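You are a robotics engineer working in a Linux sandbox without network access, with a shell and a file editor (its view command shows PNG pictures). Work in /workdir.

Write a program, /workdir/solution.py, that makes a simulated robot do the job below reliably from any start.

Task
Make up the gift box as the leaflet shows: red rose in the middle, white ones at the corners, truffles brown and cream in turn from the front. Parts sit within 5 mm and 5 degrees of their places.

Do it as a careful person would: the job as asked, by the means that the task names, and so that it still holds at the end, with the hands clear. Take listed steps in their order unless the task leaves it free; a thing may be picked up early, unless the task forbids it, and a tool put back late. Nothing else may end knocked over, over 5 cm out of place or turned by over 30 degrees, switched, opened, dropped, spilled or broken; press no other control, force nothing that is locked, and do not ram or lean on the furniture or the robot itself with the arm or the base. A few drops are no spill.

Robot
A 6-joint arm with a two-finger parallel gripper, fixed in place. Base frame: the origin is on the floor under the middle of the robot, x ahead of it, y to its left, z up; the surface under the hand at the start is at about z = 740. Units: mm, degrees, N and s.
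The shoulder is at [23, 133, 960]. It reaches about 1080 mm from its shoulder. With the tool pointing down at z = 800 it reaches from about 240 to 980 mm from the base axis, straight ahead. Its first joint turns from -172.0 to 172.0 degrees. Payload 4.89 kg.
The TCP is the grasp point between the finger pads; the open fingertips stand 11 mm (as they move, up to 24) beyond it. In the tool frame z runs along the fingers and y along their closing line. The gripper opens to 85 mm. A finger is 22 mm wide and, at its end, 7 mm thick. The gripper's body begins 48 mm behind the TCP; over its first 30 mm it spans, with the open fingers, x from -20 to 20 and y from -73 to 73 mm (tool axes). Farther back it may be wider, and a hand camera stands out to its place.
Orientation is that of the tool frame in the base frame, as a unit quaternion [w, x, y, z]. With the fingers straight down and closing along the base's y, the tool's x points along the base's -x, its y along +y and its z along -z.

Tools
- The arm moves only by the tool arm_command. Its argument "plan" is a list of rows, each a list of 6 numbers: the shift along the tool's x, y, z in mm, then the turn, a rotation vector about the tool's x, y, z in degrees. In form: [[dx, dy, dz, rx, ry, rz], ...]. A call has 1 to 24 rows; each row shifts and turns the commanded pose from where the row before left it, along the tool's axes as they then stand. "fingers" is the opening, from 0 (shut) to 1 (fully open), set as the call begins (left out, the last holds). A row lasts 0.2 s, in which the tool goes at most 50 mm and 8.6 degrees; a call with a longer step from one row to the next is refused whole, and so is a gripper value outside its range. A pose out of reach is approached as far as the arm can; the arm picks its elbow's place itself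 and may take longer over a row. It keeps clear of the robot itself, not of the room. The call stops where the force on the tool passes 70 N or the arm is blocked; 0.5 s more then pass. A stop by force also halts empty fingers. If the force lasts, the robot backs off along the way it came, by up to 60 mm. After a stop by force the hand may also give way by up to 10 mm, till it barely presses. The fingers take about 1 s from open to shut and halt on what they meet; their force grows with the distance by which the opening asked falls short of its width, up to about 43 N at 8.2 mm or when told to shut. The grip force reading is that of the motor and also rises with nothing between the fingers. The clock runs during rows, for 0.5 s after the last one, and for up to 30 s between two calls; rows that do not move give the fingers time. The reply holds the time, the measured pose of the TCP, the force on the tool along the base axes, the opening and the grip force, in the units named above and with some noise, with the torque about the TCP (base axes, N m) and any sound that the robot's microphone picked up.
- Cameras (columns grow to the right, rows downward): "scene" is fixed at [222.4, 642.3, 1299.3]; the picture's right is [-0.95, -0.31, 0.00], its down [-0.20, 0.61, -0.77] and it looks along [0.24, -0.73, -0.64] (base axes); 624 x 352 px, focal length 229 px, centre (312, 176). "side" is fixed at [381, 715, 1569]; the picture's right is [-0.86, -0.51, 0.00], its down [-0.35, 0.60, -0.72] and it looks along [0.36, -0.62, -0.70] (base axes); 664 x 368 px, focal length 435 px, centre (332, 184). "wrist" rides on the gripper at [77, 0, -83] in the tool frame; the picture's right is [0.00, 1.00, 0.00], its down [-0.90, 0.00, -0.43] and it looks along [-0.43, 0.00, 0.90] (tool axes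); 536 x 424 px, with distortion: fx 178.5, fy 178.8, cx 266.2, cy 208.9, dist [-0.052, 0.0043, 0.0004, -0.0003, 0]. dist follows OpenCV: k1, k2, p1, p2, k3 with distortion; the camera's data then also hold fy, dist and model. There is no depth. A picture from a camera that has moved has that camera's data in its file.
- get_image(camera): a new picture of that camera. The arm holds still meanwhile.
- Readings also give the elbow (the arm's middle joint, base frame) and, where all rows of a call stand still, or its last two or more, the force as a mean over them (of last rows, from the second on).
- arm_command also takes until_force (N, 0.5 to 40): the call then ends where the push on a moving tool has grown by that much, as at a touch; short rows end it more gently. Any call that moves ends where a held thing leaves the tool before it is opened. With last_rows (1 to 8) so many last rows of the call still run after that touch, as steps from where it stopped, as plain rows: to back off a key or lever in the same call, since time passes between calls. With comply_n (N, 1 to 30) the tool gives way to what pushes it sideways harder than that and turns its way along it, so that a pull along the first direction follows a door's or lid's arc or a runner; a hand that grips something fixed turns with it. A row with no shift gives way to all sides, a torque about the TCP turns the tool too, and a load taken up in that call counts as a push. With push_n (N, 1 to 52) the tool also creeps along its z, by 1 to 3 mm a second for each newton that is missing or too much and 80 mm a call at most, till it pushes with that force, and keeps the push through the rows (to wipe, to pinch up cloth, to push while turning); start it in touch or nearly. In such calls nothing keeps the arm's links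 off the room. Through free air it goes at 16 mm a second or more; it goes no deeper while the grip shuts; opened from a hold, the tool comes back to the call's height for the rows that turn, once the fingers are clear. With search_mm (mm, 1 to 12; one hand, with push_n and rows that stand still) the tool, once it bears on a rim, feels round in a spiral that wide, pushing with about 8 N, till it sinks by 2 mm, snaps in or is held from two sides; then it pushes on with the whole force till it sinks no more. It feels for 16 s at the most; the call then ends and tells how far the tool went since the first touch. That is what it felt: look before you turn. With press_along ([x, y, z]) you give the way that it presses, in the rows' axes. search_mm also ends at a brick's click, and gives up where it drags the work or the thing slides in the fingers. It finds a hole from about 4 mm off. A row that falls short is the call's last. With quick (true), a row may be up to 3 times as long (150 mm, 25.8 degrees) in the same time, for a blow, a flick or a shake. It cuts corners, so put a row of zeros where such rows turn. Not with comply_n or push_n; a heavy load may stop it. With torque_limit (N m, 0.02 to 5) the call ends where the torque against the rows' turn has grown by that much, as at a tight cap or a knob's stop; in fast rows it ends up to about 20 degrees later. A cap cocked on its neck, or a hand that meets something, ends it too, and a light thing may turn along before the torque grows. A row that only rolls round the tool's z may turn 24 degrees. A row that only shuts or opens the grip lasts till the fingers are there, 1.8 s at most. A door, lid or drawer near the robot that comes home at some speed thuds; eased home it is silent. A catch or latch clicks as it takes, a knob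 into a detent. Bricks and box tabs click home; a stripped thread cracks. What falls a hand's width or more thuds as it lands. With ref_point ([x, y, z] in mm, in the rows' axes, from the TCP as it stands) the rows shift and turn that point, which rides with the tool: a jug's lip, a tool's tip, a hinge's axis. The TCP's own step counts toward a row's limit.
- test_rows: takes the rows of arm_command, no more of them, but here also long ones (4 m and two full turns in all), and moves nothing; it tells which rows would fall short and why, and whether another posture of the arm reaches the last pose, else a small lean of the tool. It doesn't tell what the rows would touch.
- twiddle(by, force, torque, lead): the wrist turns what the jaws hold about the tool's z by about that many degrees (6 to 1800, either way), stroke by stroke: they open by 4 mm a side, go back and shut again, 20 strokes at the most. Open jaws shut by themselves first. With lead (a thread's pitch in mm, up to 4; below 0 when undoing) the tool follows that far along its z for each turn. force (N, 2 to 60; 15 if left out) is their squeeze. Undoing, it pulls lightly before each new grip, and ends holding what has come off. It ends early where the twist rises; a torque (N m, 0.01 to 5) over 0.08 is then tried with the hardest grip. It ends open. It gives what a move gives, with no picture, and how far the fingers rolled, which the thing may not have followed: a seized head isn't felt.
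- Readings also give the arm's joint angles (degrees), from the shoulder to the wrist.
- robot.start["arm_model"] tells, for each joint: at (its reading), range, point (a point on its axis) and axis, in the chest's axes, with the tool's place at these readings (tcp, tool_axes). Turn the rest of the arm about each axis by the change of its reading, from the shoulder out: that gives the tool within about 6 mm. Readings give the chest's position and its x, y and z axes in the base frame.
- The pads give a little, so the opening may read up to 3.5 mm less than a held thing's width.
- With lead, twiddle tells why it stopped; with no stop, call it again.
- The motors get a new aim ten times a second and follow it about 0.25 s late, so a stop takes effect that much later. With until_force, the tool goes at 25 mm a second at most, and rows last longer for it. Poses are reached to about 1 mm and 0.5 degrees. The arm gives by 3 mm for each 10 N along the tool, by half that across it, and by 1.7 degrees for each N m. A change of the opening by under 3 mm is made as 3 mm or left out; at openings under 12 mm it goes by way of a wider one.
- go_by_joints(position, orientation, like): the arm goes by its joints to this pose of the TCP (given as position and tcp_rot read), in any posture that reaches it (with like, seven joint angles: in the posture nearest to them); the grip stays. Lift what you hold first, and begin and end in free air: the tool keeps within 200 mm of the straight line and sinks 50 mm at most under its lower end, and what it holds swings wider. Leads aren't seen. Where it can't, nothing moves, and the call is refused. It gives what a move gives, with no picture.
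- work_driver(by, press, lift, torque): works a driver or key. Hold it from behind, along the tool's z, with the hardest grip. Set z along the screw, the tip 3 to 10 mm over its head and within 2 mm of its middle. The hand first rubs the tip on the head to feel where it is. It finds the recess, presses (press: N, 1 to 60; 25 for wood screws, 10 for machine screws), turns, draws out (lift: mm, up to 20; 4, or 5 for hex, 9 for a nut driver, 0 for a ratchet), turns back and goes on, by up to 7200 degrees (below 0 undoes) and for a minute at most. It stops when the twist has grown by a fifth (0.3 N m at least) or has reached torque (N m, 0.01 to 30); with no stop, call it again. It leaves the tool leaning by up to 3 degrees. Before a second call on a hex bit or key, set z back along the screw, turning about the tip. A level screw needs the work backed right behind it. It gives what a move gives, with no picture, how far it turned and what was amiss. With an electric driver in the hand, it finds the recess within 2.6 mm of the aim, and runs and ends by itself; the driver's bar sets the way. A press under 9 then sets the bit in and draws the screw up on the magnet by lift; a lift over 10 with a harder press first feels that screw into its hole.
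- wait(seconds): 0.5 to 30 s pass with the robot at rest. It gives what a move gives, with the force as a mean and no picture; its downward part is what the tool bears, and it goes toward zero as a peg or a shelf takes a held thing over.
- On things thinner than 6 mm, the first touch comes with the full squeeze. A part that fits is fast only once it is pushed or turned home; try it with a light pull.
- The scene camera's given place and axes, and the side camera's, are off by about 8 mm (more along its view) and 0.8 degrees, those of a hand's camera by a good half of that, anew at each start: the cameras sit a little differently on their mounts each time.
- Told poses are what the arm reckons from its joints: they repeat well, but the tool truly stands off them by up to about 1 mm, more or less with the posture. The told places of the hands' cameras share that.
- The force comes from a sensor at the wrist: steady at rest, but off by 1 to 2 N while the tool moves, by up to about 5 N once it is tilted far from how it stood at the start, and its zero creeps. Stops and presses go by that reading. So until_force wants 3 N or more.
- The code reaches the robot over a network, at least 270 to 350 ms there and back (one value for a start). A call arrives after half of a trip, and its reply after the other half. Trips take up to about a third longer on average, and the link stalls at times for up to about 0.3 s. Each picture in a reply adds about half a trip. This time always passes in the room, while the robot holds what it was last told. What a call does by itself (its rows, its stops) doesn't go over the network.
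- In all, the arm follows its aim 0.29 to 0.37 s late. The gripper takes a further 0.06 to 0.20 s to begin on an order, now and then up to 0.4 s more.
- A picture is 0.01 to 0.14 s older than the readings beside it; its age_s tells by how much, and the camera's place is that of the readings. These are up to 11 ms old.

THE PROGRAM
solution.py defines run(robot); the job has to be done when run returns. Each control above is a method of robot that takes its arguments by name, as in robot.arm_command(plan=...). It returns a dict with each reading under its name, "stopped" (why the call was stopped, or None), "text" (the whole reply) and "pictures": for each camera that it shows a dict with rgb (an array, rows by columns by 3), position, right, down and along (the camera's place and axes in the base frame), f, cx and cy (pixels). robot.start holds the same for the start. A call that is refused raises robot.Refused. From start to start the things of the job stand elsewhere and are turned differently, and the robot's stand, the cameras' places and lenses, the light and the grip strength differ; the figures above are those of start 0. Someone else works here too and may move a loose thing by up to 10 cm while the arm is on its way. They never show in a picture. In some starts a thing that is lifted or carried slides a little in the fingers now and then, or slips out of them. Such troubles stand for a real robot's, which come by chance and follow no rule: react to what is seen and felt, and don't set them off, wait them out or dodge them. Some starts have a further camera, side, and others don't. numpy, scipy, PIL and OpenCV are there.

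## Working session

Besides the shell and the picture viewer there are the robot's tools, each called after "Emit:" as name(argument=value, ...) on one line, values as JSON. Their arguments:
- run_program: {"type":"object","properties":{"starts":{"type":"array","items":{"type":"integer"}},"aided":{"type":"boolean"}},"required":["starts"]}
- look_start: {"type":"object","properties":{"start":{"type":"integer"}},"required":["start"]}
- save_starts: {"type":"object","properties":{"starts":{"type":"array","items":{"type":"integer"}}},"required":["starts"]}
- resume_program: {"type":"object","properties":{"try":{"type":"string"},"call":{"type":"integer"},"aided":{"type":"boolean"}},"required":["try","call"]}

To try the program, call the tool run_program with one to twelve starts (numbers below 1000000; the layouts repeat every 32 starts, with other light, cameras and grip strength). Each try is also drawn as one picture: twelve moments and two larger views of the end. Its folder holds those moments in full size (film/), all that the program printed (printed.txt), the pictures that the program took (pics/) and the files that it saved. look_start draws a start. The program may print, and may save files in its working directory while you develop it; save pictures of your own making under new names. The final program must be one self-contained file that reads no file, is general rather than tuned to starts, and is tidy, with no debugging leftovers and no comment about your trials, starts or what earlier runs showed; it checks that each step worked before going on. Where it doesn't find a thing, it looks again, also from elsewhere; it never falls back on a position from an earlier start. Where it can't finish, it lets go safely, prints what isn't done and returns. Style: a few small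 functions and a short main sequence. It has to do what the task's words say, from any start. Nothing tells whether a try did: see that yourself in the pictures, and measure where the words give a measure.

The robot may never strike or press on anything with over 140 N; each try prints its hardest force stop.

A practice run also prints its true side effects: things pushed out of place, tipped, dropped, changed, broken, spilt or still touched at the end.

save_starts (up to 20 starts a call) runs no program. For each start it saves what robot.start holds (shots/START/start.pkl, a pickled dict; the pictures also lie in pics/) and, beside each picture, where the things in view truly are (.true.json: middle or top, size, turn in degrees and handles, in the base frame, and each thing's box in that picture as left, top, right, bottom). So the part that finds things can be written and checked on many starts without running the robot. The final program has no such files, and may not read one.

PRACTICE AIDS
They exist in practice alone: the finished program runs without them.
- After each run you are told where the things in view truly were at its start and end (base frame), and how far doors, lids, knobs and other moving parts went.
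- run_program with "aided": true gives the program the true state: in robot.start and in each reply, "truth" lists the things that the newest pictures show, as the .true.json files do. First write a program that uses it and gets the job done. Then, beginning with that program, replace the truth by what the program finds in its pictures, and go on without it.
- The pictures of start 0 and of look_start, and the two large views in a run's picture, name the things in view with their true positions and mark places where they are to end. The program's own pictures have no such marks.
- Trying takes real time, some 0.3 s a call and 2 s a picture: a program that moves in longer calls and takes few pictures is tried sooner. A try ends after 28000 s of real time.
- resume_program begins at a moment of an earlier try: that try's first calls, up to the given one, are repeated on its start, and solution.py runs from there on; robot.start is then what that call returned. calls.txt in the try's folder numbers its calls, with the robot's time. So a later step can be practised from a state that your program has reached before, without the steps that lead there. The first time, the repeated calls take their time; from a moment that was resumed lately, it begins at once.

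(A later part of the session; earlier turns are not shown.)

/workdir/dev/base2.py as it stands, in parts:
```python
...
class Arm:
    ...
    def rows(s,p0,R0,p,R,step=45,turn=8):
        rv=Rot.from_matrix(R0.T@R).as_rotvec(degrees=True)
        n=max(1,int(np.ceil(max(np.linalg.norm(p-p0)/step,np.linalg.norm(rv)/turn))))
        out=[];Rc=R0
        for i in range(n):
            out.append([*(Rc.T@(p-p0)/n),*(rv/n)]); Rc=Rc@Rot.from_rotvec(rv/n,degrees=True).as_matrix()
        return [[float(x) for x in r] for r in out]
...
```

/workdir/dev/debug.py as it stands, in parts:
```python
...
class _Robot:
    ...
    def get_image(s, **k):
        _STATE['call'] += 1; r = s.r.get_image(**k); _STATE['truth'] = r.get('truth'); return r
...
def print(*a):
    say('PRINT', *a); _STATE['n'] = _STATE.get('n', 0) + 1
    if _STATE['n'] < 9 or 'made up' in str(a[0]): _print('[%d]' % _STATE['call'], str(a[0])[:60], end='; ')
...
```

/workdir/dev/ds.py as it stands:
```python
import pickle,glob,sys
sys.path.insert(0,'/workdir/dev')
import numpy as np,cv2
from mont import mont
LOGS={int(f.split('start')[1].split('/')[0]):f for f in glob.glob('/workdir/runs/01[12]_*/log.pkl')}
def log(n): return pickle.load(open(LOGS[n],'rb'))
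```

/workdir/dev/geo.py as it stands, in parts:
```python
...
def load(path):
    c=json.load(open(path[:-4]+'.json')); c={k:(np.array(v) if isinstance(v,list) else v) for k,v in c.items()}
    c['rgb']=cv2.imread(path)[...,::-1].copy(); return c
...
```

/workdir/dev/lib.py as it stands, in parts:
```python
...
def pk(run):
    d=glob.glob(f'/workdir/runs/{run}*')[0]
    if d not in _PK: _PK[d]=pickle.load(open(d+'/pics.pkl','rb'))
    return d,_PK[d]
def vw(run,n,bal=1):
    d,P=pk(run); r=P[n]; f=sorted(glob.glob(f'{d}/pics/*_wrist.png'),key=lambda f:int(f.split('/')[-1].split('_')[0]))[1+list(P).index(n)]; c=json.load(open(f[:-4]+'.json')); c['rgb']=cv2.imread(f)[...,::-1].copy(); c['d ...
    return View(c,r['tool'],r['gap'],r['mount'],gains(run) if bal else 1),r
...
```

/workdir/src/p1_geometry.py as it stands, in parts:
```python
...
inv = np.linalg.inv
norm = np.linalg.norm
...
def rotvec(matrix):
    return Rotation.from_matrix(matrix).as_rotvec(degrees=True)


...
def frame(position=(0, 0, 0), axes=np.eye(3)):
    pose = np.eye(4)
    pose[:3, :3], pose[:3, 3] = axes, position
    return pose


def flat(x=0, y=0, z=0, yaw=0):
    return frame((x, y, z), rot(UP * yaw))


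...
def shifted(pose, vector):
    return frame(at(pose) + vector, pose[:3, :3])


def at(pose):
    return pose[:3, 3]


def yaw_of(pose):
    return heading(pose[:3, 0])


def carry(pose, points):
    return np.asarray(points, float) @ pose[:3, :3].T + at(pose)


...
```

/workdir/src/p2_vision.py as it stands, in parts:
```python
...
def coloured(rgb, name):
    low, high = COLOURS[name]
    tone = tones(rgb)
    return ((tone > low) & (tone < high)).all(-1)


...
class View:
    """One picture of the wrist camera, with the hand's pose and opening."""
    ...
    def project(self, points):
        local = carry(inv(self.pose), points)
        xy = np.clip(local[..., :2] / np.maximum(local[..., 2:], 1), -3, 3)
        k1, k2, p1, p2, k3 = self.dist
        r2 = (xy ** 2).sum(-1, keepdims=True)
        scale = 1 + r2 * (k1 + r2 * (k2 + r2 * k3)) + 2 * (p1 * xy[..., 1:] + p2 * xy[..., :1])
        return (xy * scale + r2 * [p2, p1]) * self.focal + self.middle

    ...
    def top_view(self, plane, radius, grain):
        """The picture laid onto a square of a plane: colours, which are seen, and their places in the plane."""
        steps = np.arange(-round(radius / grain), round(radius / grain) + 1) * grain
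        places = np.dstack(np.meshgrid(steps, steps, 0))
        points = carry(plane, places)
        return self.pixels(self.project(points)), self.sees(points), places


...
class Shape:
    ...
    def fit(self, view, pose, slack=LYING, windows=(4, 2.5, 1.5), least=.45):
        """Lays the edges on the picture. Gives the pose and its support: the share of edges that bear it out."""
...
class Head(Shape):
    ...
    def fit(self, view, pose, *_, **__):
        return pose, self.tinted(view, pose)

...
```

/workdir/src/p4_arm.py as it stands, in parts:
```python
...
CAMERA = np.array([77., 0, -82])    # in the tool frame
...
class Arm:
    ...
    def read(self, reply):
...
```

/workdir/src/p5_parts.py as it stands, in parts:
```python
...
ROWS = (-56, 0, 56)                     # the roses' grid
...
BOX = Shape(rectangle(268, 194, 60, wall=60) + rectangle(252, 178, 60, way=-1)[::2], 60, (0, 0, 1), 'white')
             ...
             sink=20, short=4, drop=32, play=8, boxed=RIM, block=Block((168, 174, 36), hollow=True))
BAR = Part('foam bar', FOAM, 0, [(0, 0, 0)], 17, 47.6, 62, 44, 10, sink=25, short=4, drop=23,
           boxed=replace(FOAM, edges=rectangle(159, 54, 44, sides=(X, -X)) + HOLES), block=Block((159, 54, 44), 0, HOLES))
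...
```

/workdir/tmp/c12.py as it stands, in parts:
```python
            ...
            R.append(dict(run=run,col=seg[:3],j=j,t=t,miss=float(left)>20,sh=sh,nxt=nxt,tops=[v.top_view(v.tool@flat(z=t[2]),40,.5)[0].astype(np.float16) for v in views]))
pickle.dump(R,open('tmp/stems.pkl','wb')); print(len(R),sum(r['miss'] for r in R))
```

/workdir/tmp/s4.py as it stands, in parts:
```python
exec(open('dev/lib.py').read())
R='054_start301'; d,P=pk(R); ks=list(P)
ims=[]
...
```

View /workdir/tmp/v.png

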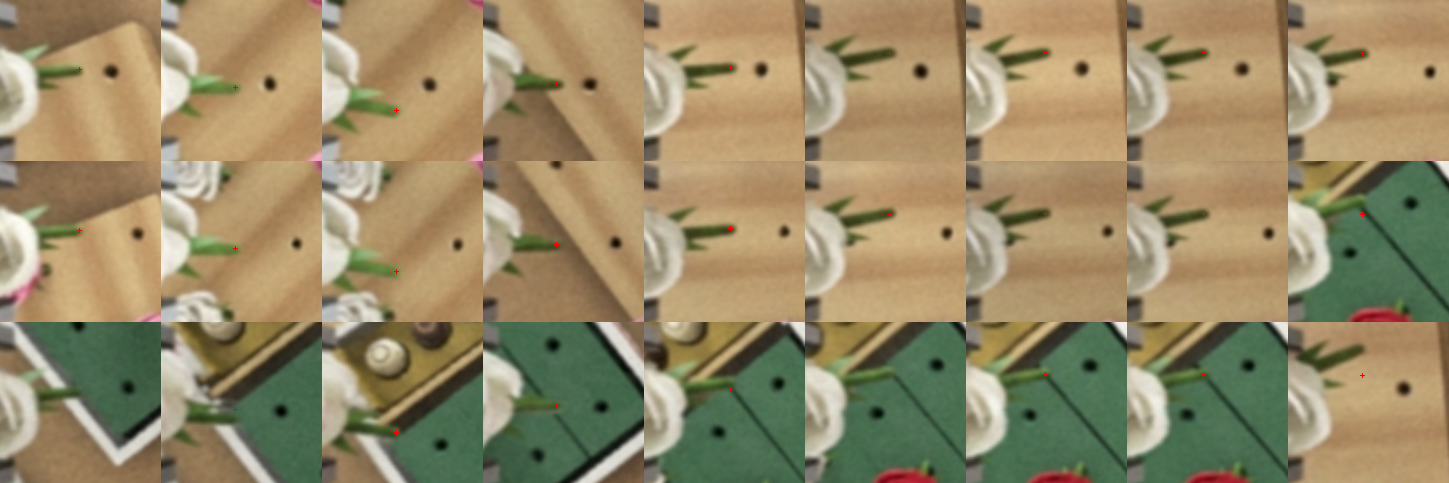

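```bash
cd /workdir && grep -n "see_built v foam" runs/054_start301/log.txt | cut -c1-110 | head -16; grep -E "^\[(43[89]|44[0-9]|45[0-5]) " runs/054_start301/log.txt | cut -c1-170; cat > tmp/s5.py <<'E'
exec(open('dev/lib.py').read())
R='054_start301'; d,P=pk(R); ks=list(P)
ims=[]
for n in (403,439,449):
    n=min(ks,key=lambda k:abs(k-n)); i=ks.index(n); v,r=vw(R,n); r2=P[ks[i+1]]
    box=r2['box']; bars=[p for k,p in r2['built'] if k=='foam bar']
    plane=box@flat(-38,-30,56); rgb,_,pl=v.top_view(plane,100,.4); im=np.ascontiguousarray(rgb[...,::-1].clip(0,255).astype(np.uint8))
    for b in bars:
        for x in ROWS:
            q=carry(inv(plane)@box@b,[x,0,44]); cv2.drawMarker(im,(int(round(250+q[0]/.4)),int(round(250+q[1]/.4))),(0,0,255),0,5)
    ims.append(im); print(n,at(box),yaw_of(box))
cv2.imwrite('tmp/v.png',np.hstack(ims))
E
python3 tmp/s5.py
```

```text
54:[87 220s]   see_built v foam bar [4. 4. 0. 0. 0. 4.] -> True (-37.3 -56.3 12.0 y0.1)
69:[107 265s]   see_built v foam bar [4. 4. 0. 0. 0. 4.] -> True (-37.8 56.2 12.0 y-0.4)
98:[145 353s]   see_built v foam bar [4. 4. 0. 0. 0. 4.] -> True (-37.8 2.1 12.0 y0.1)
221:[297 678s]   see_built v foam bar -> True (-37.9 2.1 12.0 y0.0)
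241:[323 726s]   see_built v foam bar -> True (-38.1 56.2 12.0 y-0.3)
261:[351 777s]   see_built v foam bar -> True (-38.1 56.2 12.0 y-0.3)
267:[364 802s]   see_built v foam bar -> True (-38.3 56.2 12.0 y-0.3)
295:[403 876s]   see_built v foam bar -> True (-37.9 -56.7 12.0 y0.2)
316:[439 953s]   see_built v foam bar -> True (-37.7 -56.3 12.0 y0.2)
322:[449 974s]   see_built v foam bar -> True (-37.6 -56.0 12.0 y0.3)
328:[462 999s]   see_built v foam bar -> True (-37.5 -56.0 12.0 y0.2)
334:[475 1024s]   see_built v foam bar -> True (-37.4 -55.7 12.0 y0.3)
340:[486 1048s]   see_built v foam bar -> True (-37.4 -55.9 12.0 y0.2)
348:[499 1072s]   see_built v foam bar -> True (-37.2 -56.0 12.0 y0.2)
362:[538 1123s]   see_built v foam bar -> True (-37.1 -56.0 12.0 y0.2)
368:[551 1149s]   see_built v foam bar -> True (-37.0 -55.9 12.0 y0.3)
[439 953s]     fit white by (0.3 -0.5 0.0 y-0.0) 0.99
[439 953s]     fit green by (0.2 0.4 0.0 y0.1) 0.91
[439 953s]   see_built v foam bar -> True (-37.7 -56.3 12.0 y0.2)
[442 962s]    STOP stopped in row 5: the force on the tool changed by as much a  [681.4, -86.0, 881.8] [-0.2, 1.1, 0.2] [-0.11, -0.04, 0.0] 34.5
[442 962s]   enter (681.5 -87.6 836.6 y145.3 t4.6) 47 -> 45.37 
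[447 969s]   see_stem -> None [  2.  -13.3  87.3]
[449 974s]     fit white by (0.2 0.2 0.0 y-0.0) 1.00
[449 974s]     fit green by (0.1 0.3 0.0 y0.0) 0.83
[449 974s]   see_built v foam bar -> True (-37.6 -56.0 12.0 y0.3)
[455 987s]    STOP stopped in row 7: the force on the tool changed by as much a  [682.0, -85.2, 880.7] [1.1, 1.1, -0.8] [-0.12, 0.14, 0.0] 34.5
[455 987s]   enter (682.7 -87.7 837.4 y145.2 t8.8) 47 -> 43.52 
403 [740.38 -66.58 740.  ] -86.72801094654903
439 [736.52 -66.2  740.  ] -86.84943551398518
449 [736.68 -66.35 740.  ] -86.86967644565105
```

View /workdir/tmp/v.png

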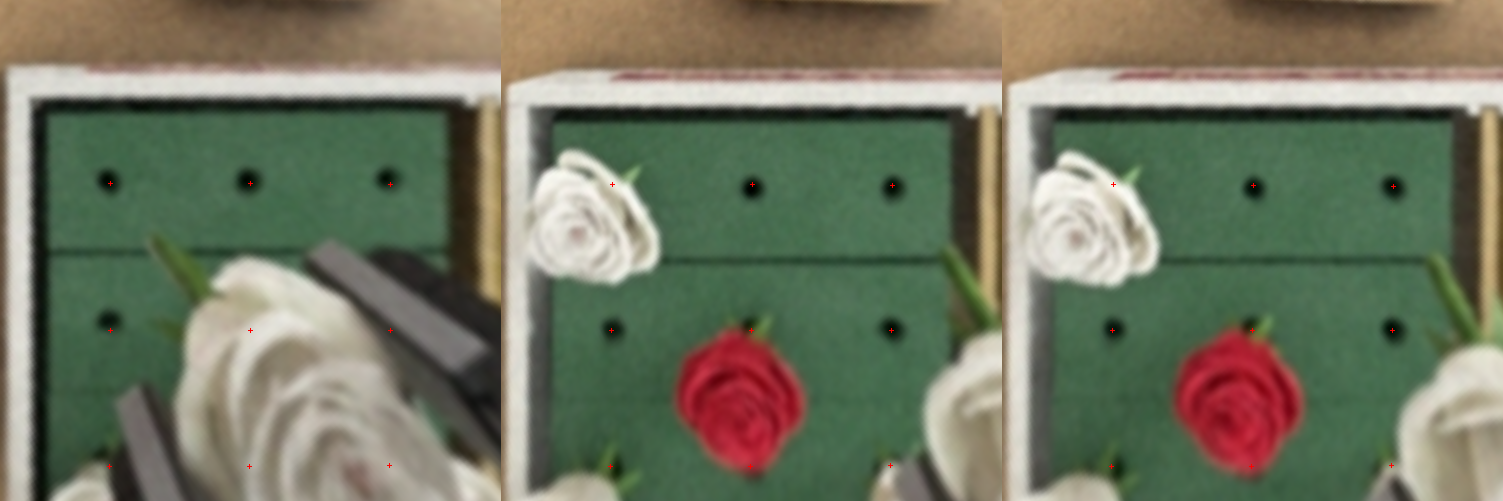

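```bash
cd /workdir && cat > solution.py <<'E'
import pickle
def run(robot):
    r = robot.get_image(camera='wrist')
    pickle.dump(dict(truth=r['truth'], position=r['position'], rot=r['tcp_rot'], cam={k: v for k, v in r['pictures']['wrist'].items()}), open('t.pkl', 'wb'))
E
```

```text
(no output)
```

Emit:
resume_program(try="054_start301", call=441, aided=true)

```text
start 301: the program crashed; ended at 960 s after 1 calls; force stops 0; side effects: gift rose0 is still touched; picture: runs/055_start301/film.png
truly, at the start (base frame, mm): wooden gift box middle [736.0, -64.0, 770.0], turned -87.0 degrees; plywood divider middle [593.0, -73.0, 771.0], turned 6.0 degrees; plastic liner middle [589.0, -315.0, 758.0], turned -96.0 degrees; foam bar middle [789.0, -251.0, 762.0], turned -2.0 degrees; foam bar middle [794.0, -377.0, 762.0], turned -9.0 degrees; foam bar middle [900.0, -519.0, 762.0], turned -28.0 degrees; short rose middle [712.0, 328.0, 795.0], turned -82.0 degrees; short rose middle [787.0, 341.0, 795.0], turned -42.0 degrees; short rose middle [657.0, 170.0, 795.0], turned -2.0 degrees; short rose middle [731.0, 180.0, 795.0], turned 38.0 degrees; short rose middle [809.0, 188.0, 795.0], turned 78.0 degrees; short rose middle [634.0, 318.0, 795.0], turned 118.0 degrees; short rose middle [795.0, 264.0, 795.0], turned 158.0 degrees; short rose middle [646.0, 242.0, 795.0], turned -162.0 degrees; short rose middle [722.0, 253.0, 795.0], turned -122.0 degrees; truffle insert middle [670.0, -558.0, 765.0], turned 20.0 degrees
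truly, at the end (base frame, mm): wooden gift box middle [736.0, -64.0, 770.0], turned -87.0 degrees; plywood divider middle [739.0, -120.0, 773.0], turned 93.0 degrees; plastic liner middle [735.0, -25.0, 766.0], turned -87.0 degrees; foam bar middle [680.0, -29.0, 774.0], turned 93.0 degrees; foam bar middle [791.0, -22.0, 774.0], turned 93.0 degrees; foam bar middle [736.0, -26.0, 774.0], turned -87.0 degrees; short rose middle [680.0, -87.0, 850.0], turned -25.0 degrees; short rose middle [787.0, 341.0, 795.0], turned -42.0 degrees; short rose middle [789.0, 35.0, 801.0], turned -24.0 degrees; short rose middle [731.0, 180.0, 795.0], turned 38.0 degrees; short rose middle [738.0, -25.0, 801.0], turned 143.0 degrees; short rose middle [634.0, 318.0, 795.0], turned 118.0 degrees; short rose middle [677.0, 26.0, 801.0], turned 152.0 degrees; short rose middle [646.0, 242.0, 795.0], turned -162.0 degrees; short rose middle [794.0, -79.0, 801.0], turned 152.0 degrees; truffle insert middle [742.0, -159.0, 773.0], turned -87.0 degrees
Traceback (most recent call last):
  File "solution.py", line 4, in run
    pickle.dump(dict(truth=r['truth'], position=r['position'], rot=r['tcp_rot'], cam={k: v for k, v in r['pictures']['wrist'].items()}), open('t.pkl', 'wb'))
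                                                ~^^^^^^^^^^^^
KeyError: 'position'
```

```bash
cd /workdir && cat > solution.py <<'E'
import pickle
def run(robot):
    r = robot.get_image(camera='wrist'); s = robot.start
    pickle.dump(dict(truth=r['truth'], position=s['position'], rot=s['tcp_rot'], cam={k: v for k, v in r['pictures']['wrist'].items()}), open('t.pkl', 'wb'))
E
python3 - <<'E'
import pickle,glob
for d in sorted(glob.glob('/workdir/runs/03*')):
    try: P=pickle.load(open(d+'/pics.pkl','rb'))
    except Exception: continue
    T=[t for r in P.values() for t in (r['truth'] or []) if 'rose' in t['name']]
    if T: print(d,T[-1]); break
E
```

```text
/workdir/runs/032_start120 {'name': 'short rose', 'centre': [622.0, -572.0, 795.0], 'size': [50.0, 38.0, 98.0], 'yaw': 155.0, 'tilt': 2, 'foot_top_z': [745.0, 845.0]}
```

Emit:
resume_program(try="054_start301", call=441, aided=true)

```text
start 301: the program ran to its end; ended at 960 s after 1 calls; force stops 0; side effects: gift rose0 is still touched; picture: runs/056_start301/film.png
truly, at the start (base frame, mm): wooden gift box middle [736.0, -64.0, 770.0], turned -87.0 degrees; plywood divider middle [593.0, -73.0, 771.0], turned 6.0 degrees; plastic liner middle [589.0, -315.0, 758.0], turned -96.0 degrees; foam bar middle [789.0, -251.0, 762.0], turned -2.0 degrees; foam bar middle [794.0, -377.0, 762.0], turned -9.0 degrees; foam bar middle [900.0, -519.0, 762.0], turned -28.0 degrees; short rose middle [712.0, 328.0, 795.0], turned -82.0 degrees; short rose middle [787.0, 341.0, 795.0], turned -42.0 degrees; short rose middle [657.0, 170.0, 795.0], turned -2.0 degrees; short rose middle [731.0, 180.0, 795.0], turned 38.0 degrees; short rose middle [809.0, 188.0, 795.0], turned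 78.0 degrees; short rose middle [634.0, 318.0, 795.0], turned 118.0 degrees; short rose middle [795.0, 264.0, 795.0], turned 158.0 degrees; short rose middle [646.0, 242.0, 795.0], turned -162.0 degrees; short rose middle [722.0, 253.0, 795.0], turned -122.0 degrees; truffle insert middle [670.0, -558.0, 765.0], turned 20.0 degrees
truly, at the end (base frame, mm): wooden gift box middle [736.0, -64.0, 770.0], turned -87.0 degrees; plywood divider middle [739.0, -120.0, 773.0], turned 93.0 degrees; plastic liner middle [735.0, -25.0, 766.0], turned -87.0 degrees; foam bar middle [680.0, -29.0, 774.0], turned 93.0 degrees; foam bar middle [791.0, -22.0, 774.0], turned 93.0 degrees; foam bar middle [736.0, -26.0, 774.0], turned -87.0 degrees; short rose middle [680.0, -87.0, 850.0], turned -25.0 degrees; short rose middle [787.0, 341.0, 795.0], turned -42.0 degrees; short rose middle [789.0, 35.0, 801.0], turned -24.0 degrees; short rose middle [731.0, 180.0, 795.0], turned 38.0 degrees; short rose middle [738.0, -25.0, 801.0], turned 143.0 degrees; short rose middle [634.0, 318.0, 795.0], turned 118.0 degrees; short rose middle [677.0, 26.0, 801.0], turned 152.0 degrees; short rose middle [646.0, 242.0, 795.0], turned -162.0 degrees; short rose middle [794.0, -79.0, 801.0], turned 152.0 degrees; truffle insert middle [742.0, -159.0, 773.0], turned -87.0 degrees
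```

```bash
cd /workdir && python3 - <<'E'
import pickle,glob,cv2,numpy as np
d=sorted(glob.glob('runs/05*_start301'))[-1]; r=pickle.load(open(d+'/t.pkl','rb')); print(r['position'],r['rot'])
for t in r['truth']:
    if t['centre'][2]>798 or 'bar' in t['name']: print(t)
im=r['cam']['rgb'][...,::-1]; cv2.imwrite('tmp/v.png',cv2.resize(im[130:290,186:346],None,fx=5,fy=5,interpolation=cv2.INTER_CUBIC))
E
```

```text
[680.8, -85.8, 888.3] [0.028, 0.296, 0.954, 0.029]
{'name': 'foam bar', 'centre': [680.0, -29.0, 774.0], 'size': [159.0, 54.0, 44.0], 'yaw': 93.0, 'tilt': 0, 'foot_top_z': [752.0, 796.0]}
{'name': 'foam bar', 'centre': [791.0, -22.0, 774.0], 'size': [159.0, 54.0, 44.0], 'yaw': 93.0, 'tilt': 0, 'foot_top_z': [752.0, 796.0]}
{'name': 'foam bar', 'centre': [736.0, -26.0, 774.0], 'size': [159.0, 54.0, 44.0], 'yaw': -87.0, 'tilt': 0, 'foot_top_z': [752.0, 796.0]}
{'name': 'short rose', 'centre': [680.0, -87.0, 850.0], 'size': [50.0, 38.0, 98.0], 'yaw': -25.0, 'tilt': 3, 'foot_top_z': [800.0, 901.0]}
{'name': 'short rose', 'centre': [789.0, 35.0, 801.0], 'size': [50.0, 38.0, 98.0], 'yaw': -24.0, 'tilt': 4, 'foot_top_z': [750.0, 851.0]}
{'name': 'short rose', 'centre': [738.0, -25.0, 801.0], 'size': [47.0, 37.0, 97.0], 'yaw': 143.0, 'tilt': 3, 'foot_top_z': [751.0, 850.0]}
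{'name': 'short rose', 'centre': [677.0, 26.0, 801.0], 'size': [50.0, 38.0, 98.0], 'yaw': 152.0, 'tilt': 2, 'foot_top_z': [751.0, 850.0]}
{'name': 'short rose', 'centre': [794.0, -79.0, 801.0], 'size': [50.0, 38.0, 98.0], 'yaw': 152.0, 'tilt': 3, 'foot_top_z': [751.0, 851.0]}
```

View /workdir/tmp/v.png

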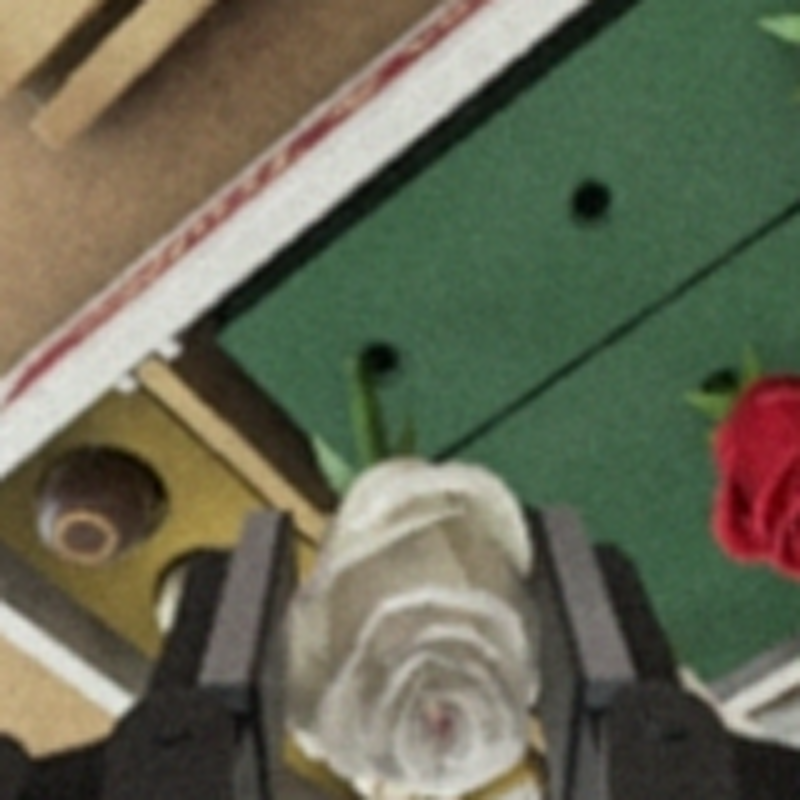

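```bash
cd /workdir && cat > tmp/s6.py <<'E'
exec(open('dev/lib.py').read())
R='054_start301'; d,P=pk(R); r=pickle.load(open('runs/056_start301/t.pkl','rb')); q=P[439]; q2=P[445] if 445 in P else P[min(k for k in P if k>439)]
print(at(q['mount']),rotvec(q['mount'][:3,:3]))
reading=frame(r['position'],Rotation.from_quat(np.roll(r['rot'],-1)).as_matrix()); off=np.array(r['cam']['position'])-carry(reading,CAMERA); tool=shifted(reading,off); print('off',off,at(tool))
v=View(r['cam'],tool,34,q['mount'],q['gains'])
box=q2['box']; bar=[p for k,p in q2['built'] if k=='foam bar'][0]
tip=carry(tool,at(q['held'])); hole=carry(box@bar,[56,0,44]); print(tip,hole)
im=cv2.resize(v.rgb[...,::-1].clip(0,255).astype(np.uint8),None,fx=8,fy=8,interpolation=cv2.INTER_CUBIC)
for p,c in ((tip,(0,0,255)),(hole,(255,255,0)),(carry(box@bar,[0,0,44]),(255,255,0))): cv2.drawMarker(im,tuple(((v.project(p)+.5)*8).astype(int)),c,0,9)
cv2.imwrite('tmp/v.png',im[160*8:230*8,230*8:320*8])
pose,s=BOX.fit(v,box,least=.2); print(inv(box)@pose,s)
print([ (k,at(P[k]['box']).round(1)) for k in P if 280<k<470])
E
python3 tmp/s6.py; grep -E "calibrate|find_box" runs/054_start301/log.txt | cut -c1-200
```

```text
[-1.62 -0.29 -5.48] [-0.1   0.4   0.57]
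off [ 0.67 -1.96 -0.14] [681.47 -87.76 888.16]
[681.59 -87.9  800.56] [681.55 -87.57 796.  ]
[[ 1.    0.    0.   -0.05]
 [-0.    1.    0.    0.1 ]
 [ 0.    0.    1.    0.  ]
 [ 0.    0.    0.    1.  ]] 0.8547258237338257
[(282, array([737.5, -66.5, 740. ])), (286, array([737.5, -66.5, 740. ])), (293, array([737.5, -66.5, 740. ])), (295, array([737.5, -66.5, 740. ])), (297, array([737.5, -66.5, 740. ])), (305, array([736.9, -66. , 740. ])), (307, array([737.3, -66.1, 740. ])), (310, array([737.3, -66.1, 740. ])), (319, array([737.3, -66.1, 740. ])), (321, array([737.3, -66.1, 740. ])), (323, array([737.3, -66.1, 740. ])), (333, array([737.2, -66.2, 740. ])), (335, array([737.3, -65.8, 740. ])), (338, array([737.3, -65.8, 740. ])), (347, array([737.3, -65.8, 740. ])), (349, array([737.3, -65.8, 740. ])), (351, array([737.3, -65.8, 740. ])), (360, array([737.4, -66.2, 740. ])), (362, array([737.4, -66.2, 740. ])), (364, array([737.4, -66.2, 740. ])), (374, array([737.3, -66.1, 740. ])), (376, array([737.3, -65.9, 740. ])), (379, array([737.3, -65.9, 740. ])), (389, array([737.3, -65.9, 740. ])), (392, array([737.3, -65.9, 740. ])), (399, array([737.3, -65.9, 740. ])), (401, array([737.3, -65.9, 740. ])), (403, array([737.3, -65.9, 740. ])), (413, array([740.4, -66.6, 740. ])), (415, array([737. , -65.9, 740. ])), (417, array([737. , -65.9, 740. ])), (419, array([737. , -65.9, 740. ])), (421, array([737. , -65.9, 740. ])), (423, array([737. , -65.9, 740. ])), (425, array([737. , -65.9, 740. ])), (428, array([737. , -65.9, 740. ])), (435, array([737. , -65.9, 740. ])), (437, array([737. , -65.9, 740. ])), (439, array([737. , -65.9, 740. ])), (445, array([736.5, -66.2, 740. ])), (447, array([736.5, -66.2, 740. ])), (449, array([736.5, -66.2, 740. ])), (458, array([736.7, -66.3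, 740. ])), (460, array([736.7, -66.3, 740. ])), (462, array([736.7, -66.3, 740. ]))]
[2 2s]   find_box -> None (739.7 -67.2 740.0 y-86.5)
[15 32s]   calibrate -> None (737.4 -65.9 740.0 y-86.8)[-1.6 -0.3 -5.5][-0.1  0.4  0.6]
```

View /workdir/tmp/v.png

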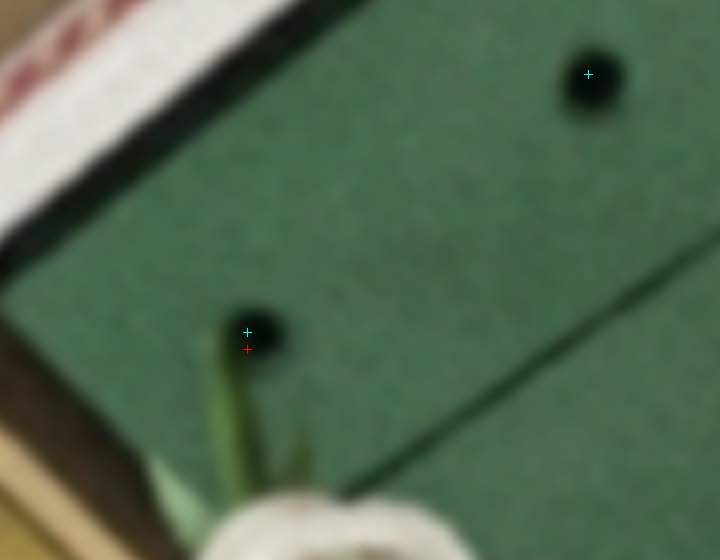

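```bash
cd /workdir && cat > tmp/s7.py <<'E'
exec(open('dev/lib.py').read())
R='054_start301'; d,P=pk(R); rows=[]
for ns in ((435,437,439),(445,447,449),(458,460,462)):
    ims=[]; h=P[ns[2]]['held']
    for n in ns:
        v,r=vw(R,n); im=cv2.resize(v.rgb[...,::-1].clip(0,255).astype(np.uint8),None,fx=8,fy=8,interpolation=cv2.INTER_CUBIC)
        cv2.drawMarker(im,tuple(((v.project(carry(v.tool,at(h)))+.5)*8).astype(int)),(0,0,255),0,9); ims.append(im[190*8:228*8,235*8:280*8])
        print(n,at(inv(v.tool)@v.pose),rotvec((inv(v.tool)@v.pose)[:3,:3]))
    rows.append(np.hstack(ims))
cv2.imwrite('tmp/v.png',np.vstack(rows))
E
python3 tmp/s7.py
```

```text
435 [ 79.62  -1.62 -86.82] [-20.48 -19.76  88.83]
437 [ 79.63  -1.63 -86.82] [-20.61 -19.74  88.82]
439 [ 79.63  -1.61 -86.82] [-20.45 -19.88  88.73]
445 [ 79.62  -1.63 -86.82] [-20.58 -19.65  88.87]
447 [ 79.63  -1.62 -86.82] [-20.55 -19.75  88.82]
449 [ 79.63  -1.61 -86.82] [-20.47 -19.97  88.74]
458 [ 79.63  -1.63 -86.82] [-20.64 -19.66  88.9 ]
460 [ 79.63  -1.62 -86.82] [-20.52 -19.76  88.86]
462 [ 79.63  -1.62 -86.82] [-20.56 -19.83  88.76]
```

View /workdir/tmp/v.png

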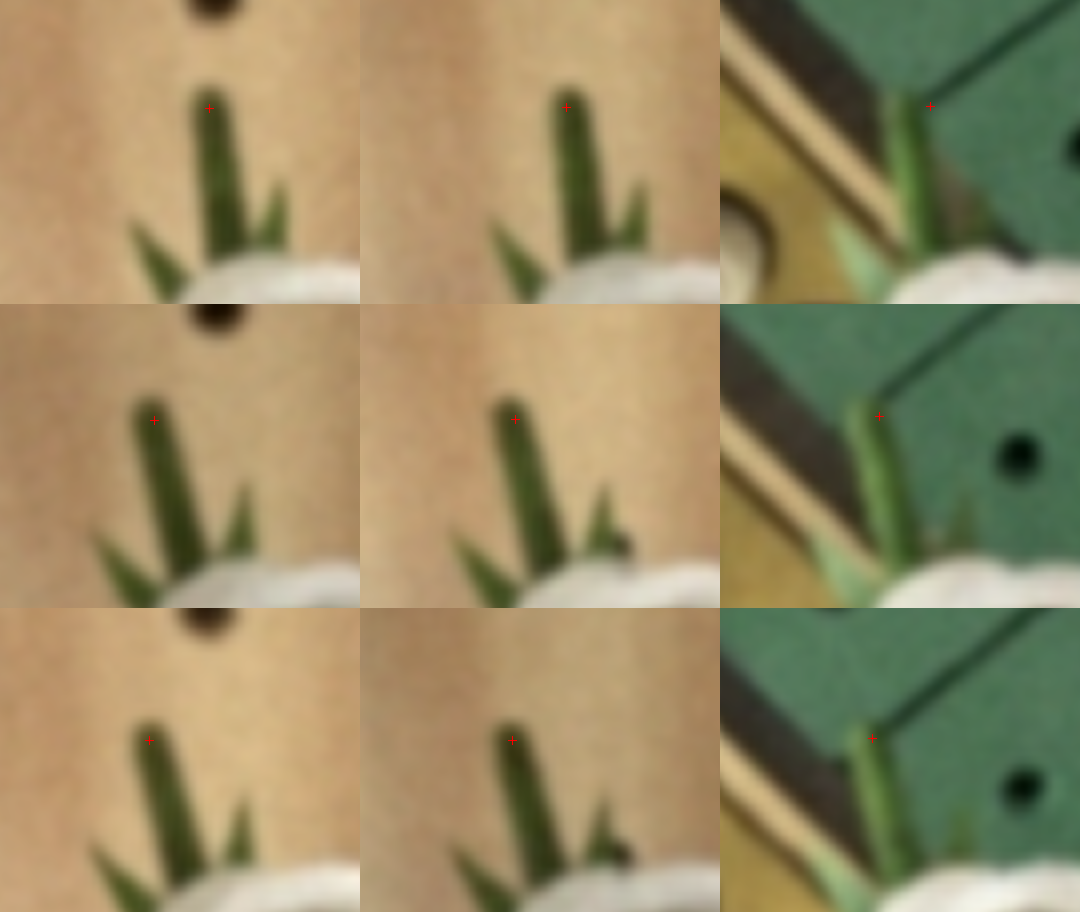

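```bash
cd /workdir && cp -r src tmp/src_v7 && cat > tmp/s8.py <<'E'
exec(open('dev/lib.py').read())
import re
S=[]
for d in sorted(glob.glob('runs/05[034]_*')+glob.glob('runs/049_*')):
    R=d[5:]; L=open(d+'/log.txt').read(); 
    try: _,P=pk(R)
    except Exception: continue
    ks=list(P); seen=0
    for m in re.finditer(r'\[(\d+) \S+ +see_stem',L):
        n=int(m[1]); i=ks.index(n); seen+=1
        if seen>11 or i+1>=len(ks): break
        v,r=vw(R,ks[i+1]); v0,_=vw(R,n)
        if r['held'] is None: continue
        pl=flat(z=87.3)
        S.append((R,n,at(r['held']),v.top_view(v.tool@pl,40,.5)[0],v0.top_view(v0.tool@pl,40,.5)[0]))
pickle.dump(S,open('tmp/stems.pkl','wb')); print(len(S))
# colours of stem and foam for each run
for R in sorted({s[0] for s in S}):
    st=[];fo=[]
    for r,n,h,a,b in S:
        if r!=R: continue
        x,y=int(80+2*h[0]),int(80+2*h[1]*.95); st.append(a[y-1:y+2,x-14:x-6].reshape(-1,3)); fo.append(a[coloured(a,'green')])
    st=np.vstack(st); fo=np.vstack(fo); print(R[-3:],np.median(st,0).round(),np.median(fo,0).round(),'sd',np.std(fo@[.35,.35,-1]).round(1),end=' | ')
E
python3 tmp/s8.py
```

```text
420
206 [74. 91. 49.] [ 78. 112.  80.] sd 3.0 | 208 [58. 75. 35.] [61. 90. 65.] sd 3.0 | 209 [64. 87. 45.] [ 70. 106.  80.] sd 4.4 | 211 [65. 86. 42.] [66. 96. 69.] sd 3.5 | 212 [73. 97. 49.] [65. 96. 71.] sd 3.5 | 214 [62. 79. 39.] [64. 94. 68.] sd 3.3 | 215 [69. 90. 42.] [ 68. 101.  73.] sd 3.5 | 216 [55. 74. 32.] [62. 92. 67.] sd 3.1 | 217 [72. 96. 45.] [68. 98. 70.] sd 3.2 | 223 [ 76. 101.  50.] [ 71. 105.  75.] sd 3.9 | 206 [64. 81. 39.] [ 73. 107.  76.] sd 2.7 | 210 [ 74. 104.  50.] [ 68. 100.  74.] sd 3.1 | 229 [60. 80. 39.] [63. 95. 68.] sd 3.6 | 245 [56. 73. 37.] [65. 99. 73.] sd 4.1 | 250 [57. 75. 35.] [63. 94. 68.] sd 3.2 | 251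 [66. 85. 43.] [65. 95. 69.] sd 3.3 | 254 [68. 88. 42.] [ 69. 102.  74.] sd 4.1 | 258 [57. 77. 37.] [67. 98. 72.] sd 3.6 | 264 [72. 94. 49.] [ 68. 103.  76.] sd 4.1 | 265 [64. 88. 45.] [ 68. 100.  76.] sd 4.2 | 284 [62. 82. 39.] [67. 99. 73.] sd 3.6 | 285 [69. 90. 43.] [67. 99. 71.] sd 3.1 | 286 [62. 80. 41.] [ 70. 101.  75.] sd 3.6 | 287 [59. 78. 38.] [62. 92. 67.] sd 3.3 | 288 [62. 84. 37.] [ 70. 103.  74.] sd 4.0 | 289 [58. 81. 40.] [ 69. 106.  79.] sd 4.2 | 290 [64. 83. 39.] [64. 94. 67.] sd 3.2 | 291 [64. 84. 40.] [ 69. 104.  75.] sd 3.7 | 292 [57. 76. 35.] [63. 93. 68.] sd 3.6 | 293 [56. 74. 36.] [66. 96. 68.] sd 3.3 | 294 [64. 83. 40.] [68. 99. 71.] sd 3.4 | 295 [54. 68. 33.] [63. 92. 68.] sd 3.7 | 296 [66. 87. 43.] [ 72. 107.  78.] sd 3.8 | 298 [68. 88. 41.] [ 72. 105.  73.] sd 2.9 | 299 [59. 77. 34.] [66. 97. 70.] sd 3.4 | 300 [60. 81. 37.] [65. 97. 72.] sd 3.5 | 301 [71. 95. 49.] [ 74. 110.  80.] sd 3.6 | 302 [60. 76. 36.] [68. 99. 72.] sd 3.1 | 303 [71. 91. 43.] [ 69. 100.  70.] sd 3.1 | 304 [60. 79. 39.] [64. 94. 70.] sd 3.4 | 305 [63. 86. 40.] [65. 97. 70.] sd 3.4 | 306 [64. 92. 45.] [67. 99. 72.] sd 3.6 | 307 [64. 82. 41.] [67. 99. 71.] sd 3.0 | 308 [62. 80. 40.] [66. 97. 69.] sd 3.3 | 
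```

```bash
cd /workdir && cat > tmp/s9.py <<'E'
exec(open('dev/lib.py').read())
S=pickle.load(open('tmp/stems.pkl','rb'))
xs=ys=np.arange(-80,81)*.5
lines = np.array([tip + (tip - head) * xs / 60 for tip in np.arange(-26, 26.1, .5) for head in range(-12, 13)])
free = (xs > -12) & (xs < 24)
def end(stem,th=.35,back=4):
    ridge = ndimage.uniform_filter1d(stem - ndimage.grey_opening(stem, size=(41, 1)), 7, axis=0)
    along = ridge[np.searchsorted(ys[:-1], lines - .25), range(len(xs))] * free
    sums = np.cumsum(along - th * along.max() * free, axis=1)
    line, e = np.unravel_index(sums.argmax(), sums.shape)
    return np.array([xs[e-back],lines[line,e-back],sums.max()])
M={'lin':lambda rgb:np.clip(np.minimum(rgb@[0,1,-1.39],rgb@[-1.4,1.4,0]),0,None),
   'rel':lambda rgb:np.clip(np.minimum(rgb@[0,1,-1.39],rgb@[-1.4,1.4,0]),0,None)/(rgb[...,1]+30)*110,
   'rel2':lambda rgb:np.clip(np.minimum(rgb@[0,1,-1.39],rgb@[-2,2,0]),0,None)/(rgb[...,1]+30)*110}
if __name__=='__main__':
  for k,f in M.items():
    for j,nm in((3,'hover'),(4,'stand')):
        E=np.array([end(f(s[j])) for s in S]); D=E[:,:2]-np.array([s[2][:2] for s in S])
        print(k,nm,'dx',np.percentile(D[:,0],[1,10,50,90,99]).round(1),'dy',np.percentile(D[:,1],[1,10,50,90,99]).round(1),'score',np.percentile(E[:,2],[0,1,10,50]).round())
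        if k=='rel2' and j==3: bad=np.argsort(-norm(D,axis=1))[:10]; EE=E
  ims=[]
  for i in bad:
    s=S[i]; im=np.ascontiguousarray(np.vstack([s[3][...,::-1],np.dstack([M['rel2'](s[3])*5]*3)]).clip(0,255).astype(np.uint8))
    for j in (0,161):
        cv2.drawMarker(im,(int(80+2*s[2][0]),int(80+2*s[2][1])+j),(255,0,0),0,5); cv2.drawMarker(im,(int(80+2*EE[i,0]),int(80+2*EE[i,1])+j),(0,0,255),0,5)
    ims.append(im)
  cv2.imwrite('tmp/v.png',np.hstack(ims)); print([S[i][:2] for i in bad])
E
python3 tmp/s9.py
```

```text
lin hover dx [-2.9 -1.5  0.   1.5  3.4] dy [-6.2 -1.  -0.2  0.7  4.2] score [111. 158. 206. 305.]
lin stand dx [-8.5 -5.  -2.2 -1.  -0.5] dy [-1.  -0.6 -0.   0.5  1.3] score [  0.   9.  44. 169.]
rel hover dx [-3.  -1.5  0.   1.5  3. ] dy [-6.1 -0.9 -0.   0.8  4.2] score [116. 140. 208. 300.]
rel stand dx [-8.4 -4.5 -2.  -1.  -0.5] dy [-1.  -0.5  0.   0.6  1.2] score [  0.  10.  48. 161.]
rel2 hover dx [-3.  -1.5 -0.5  1.   3. ] dy [-6.1 -0.9 -0.   0.8  4.2] score [116. 141. 215. 318.]
rel2 stand dx [-8.4 -4.5 -2.  -1.   0. ] dy [-1.  -0.5  0.   0.6  1.2] score [  0.  15.  68. 226.]
[('049_start206', 342), ('054_start306', 391), ('050_start210', 418), ('050_start258', 448), ('054_start306', 404), ('053_start293', 359), ('054_start301', 484), ('053_start291', 415), ('054_start306', 353), ('049_start211', 413)]
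```

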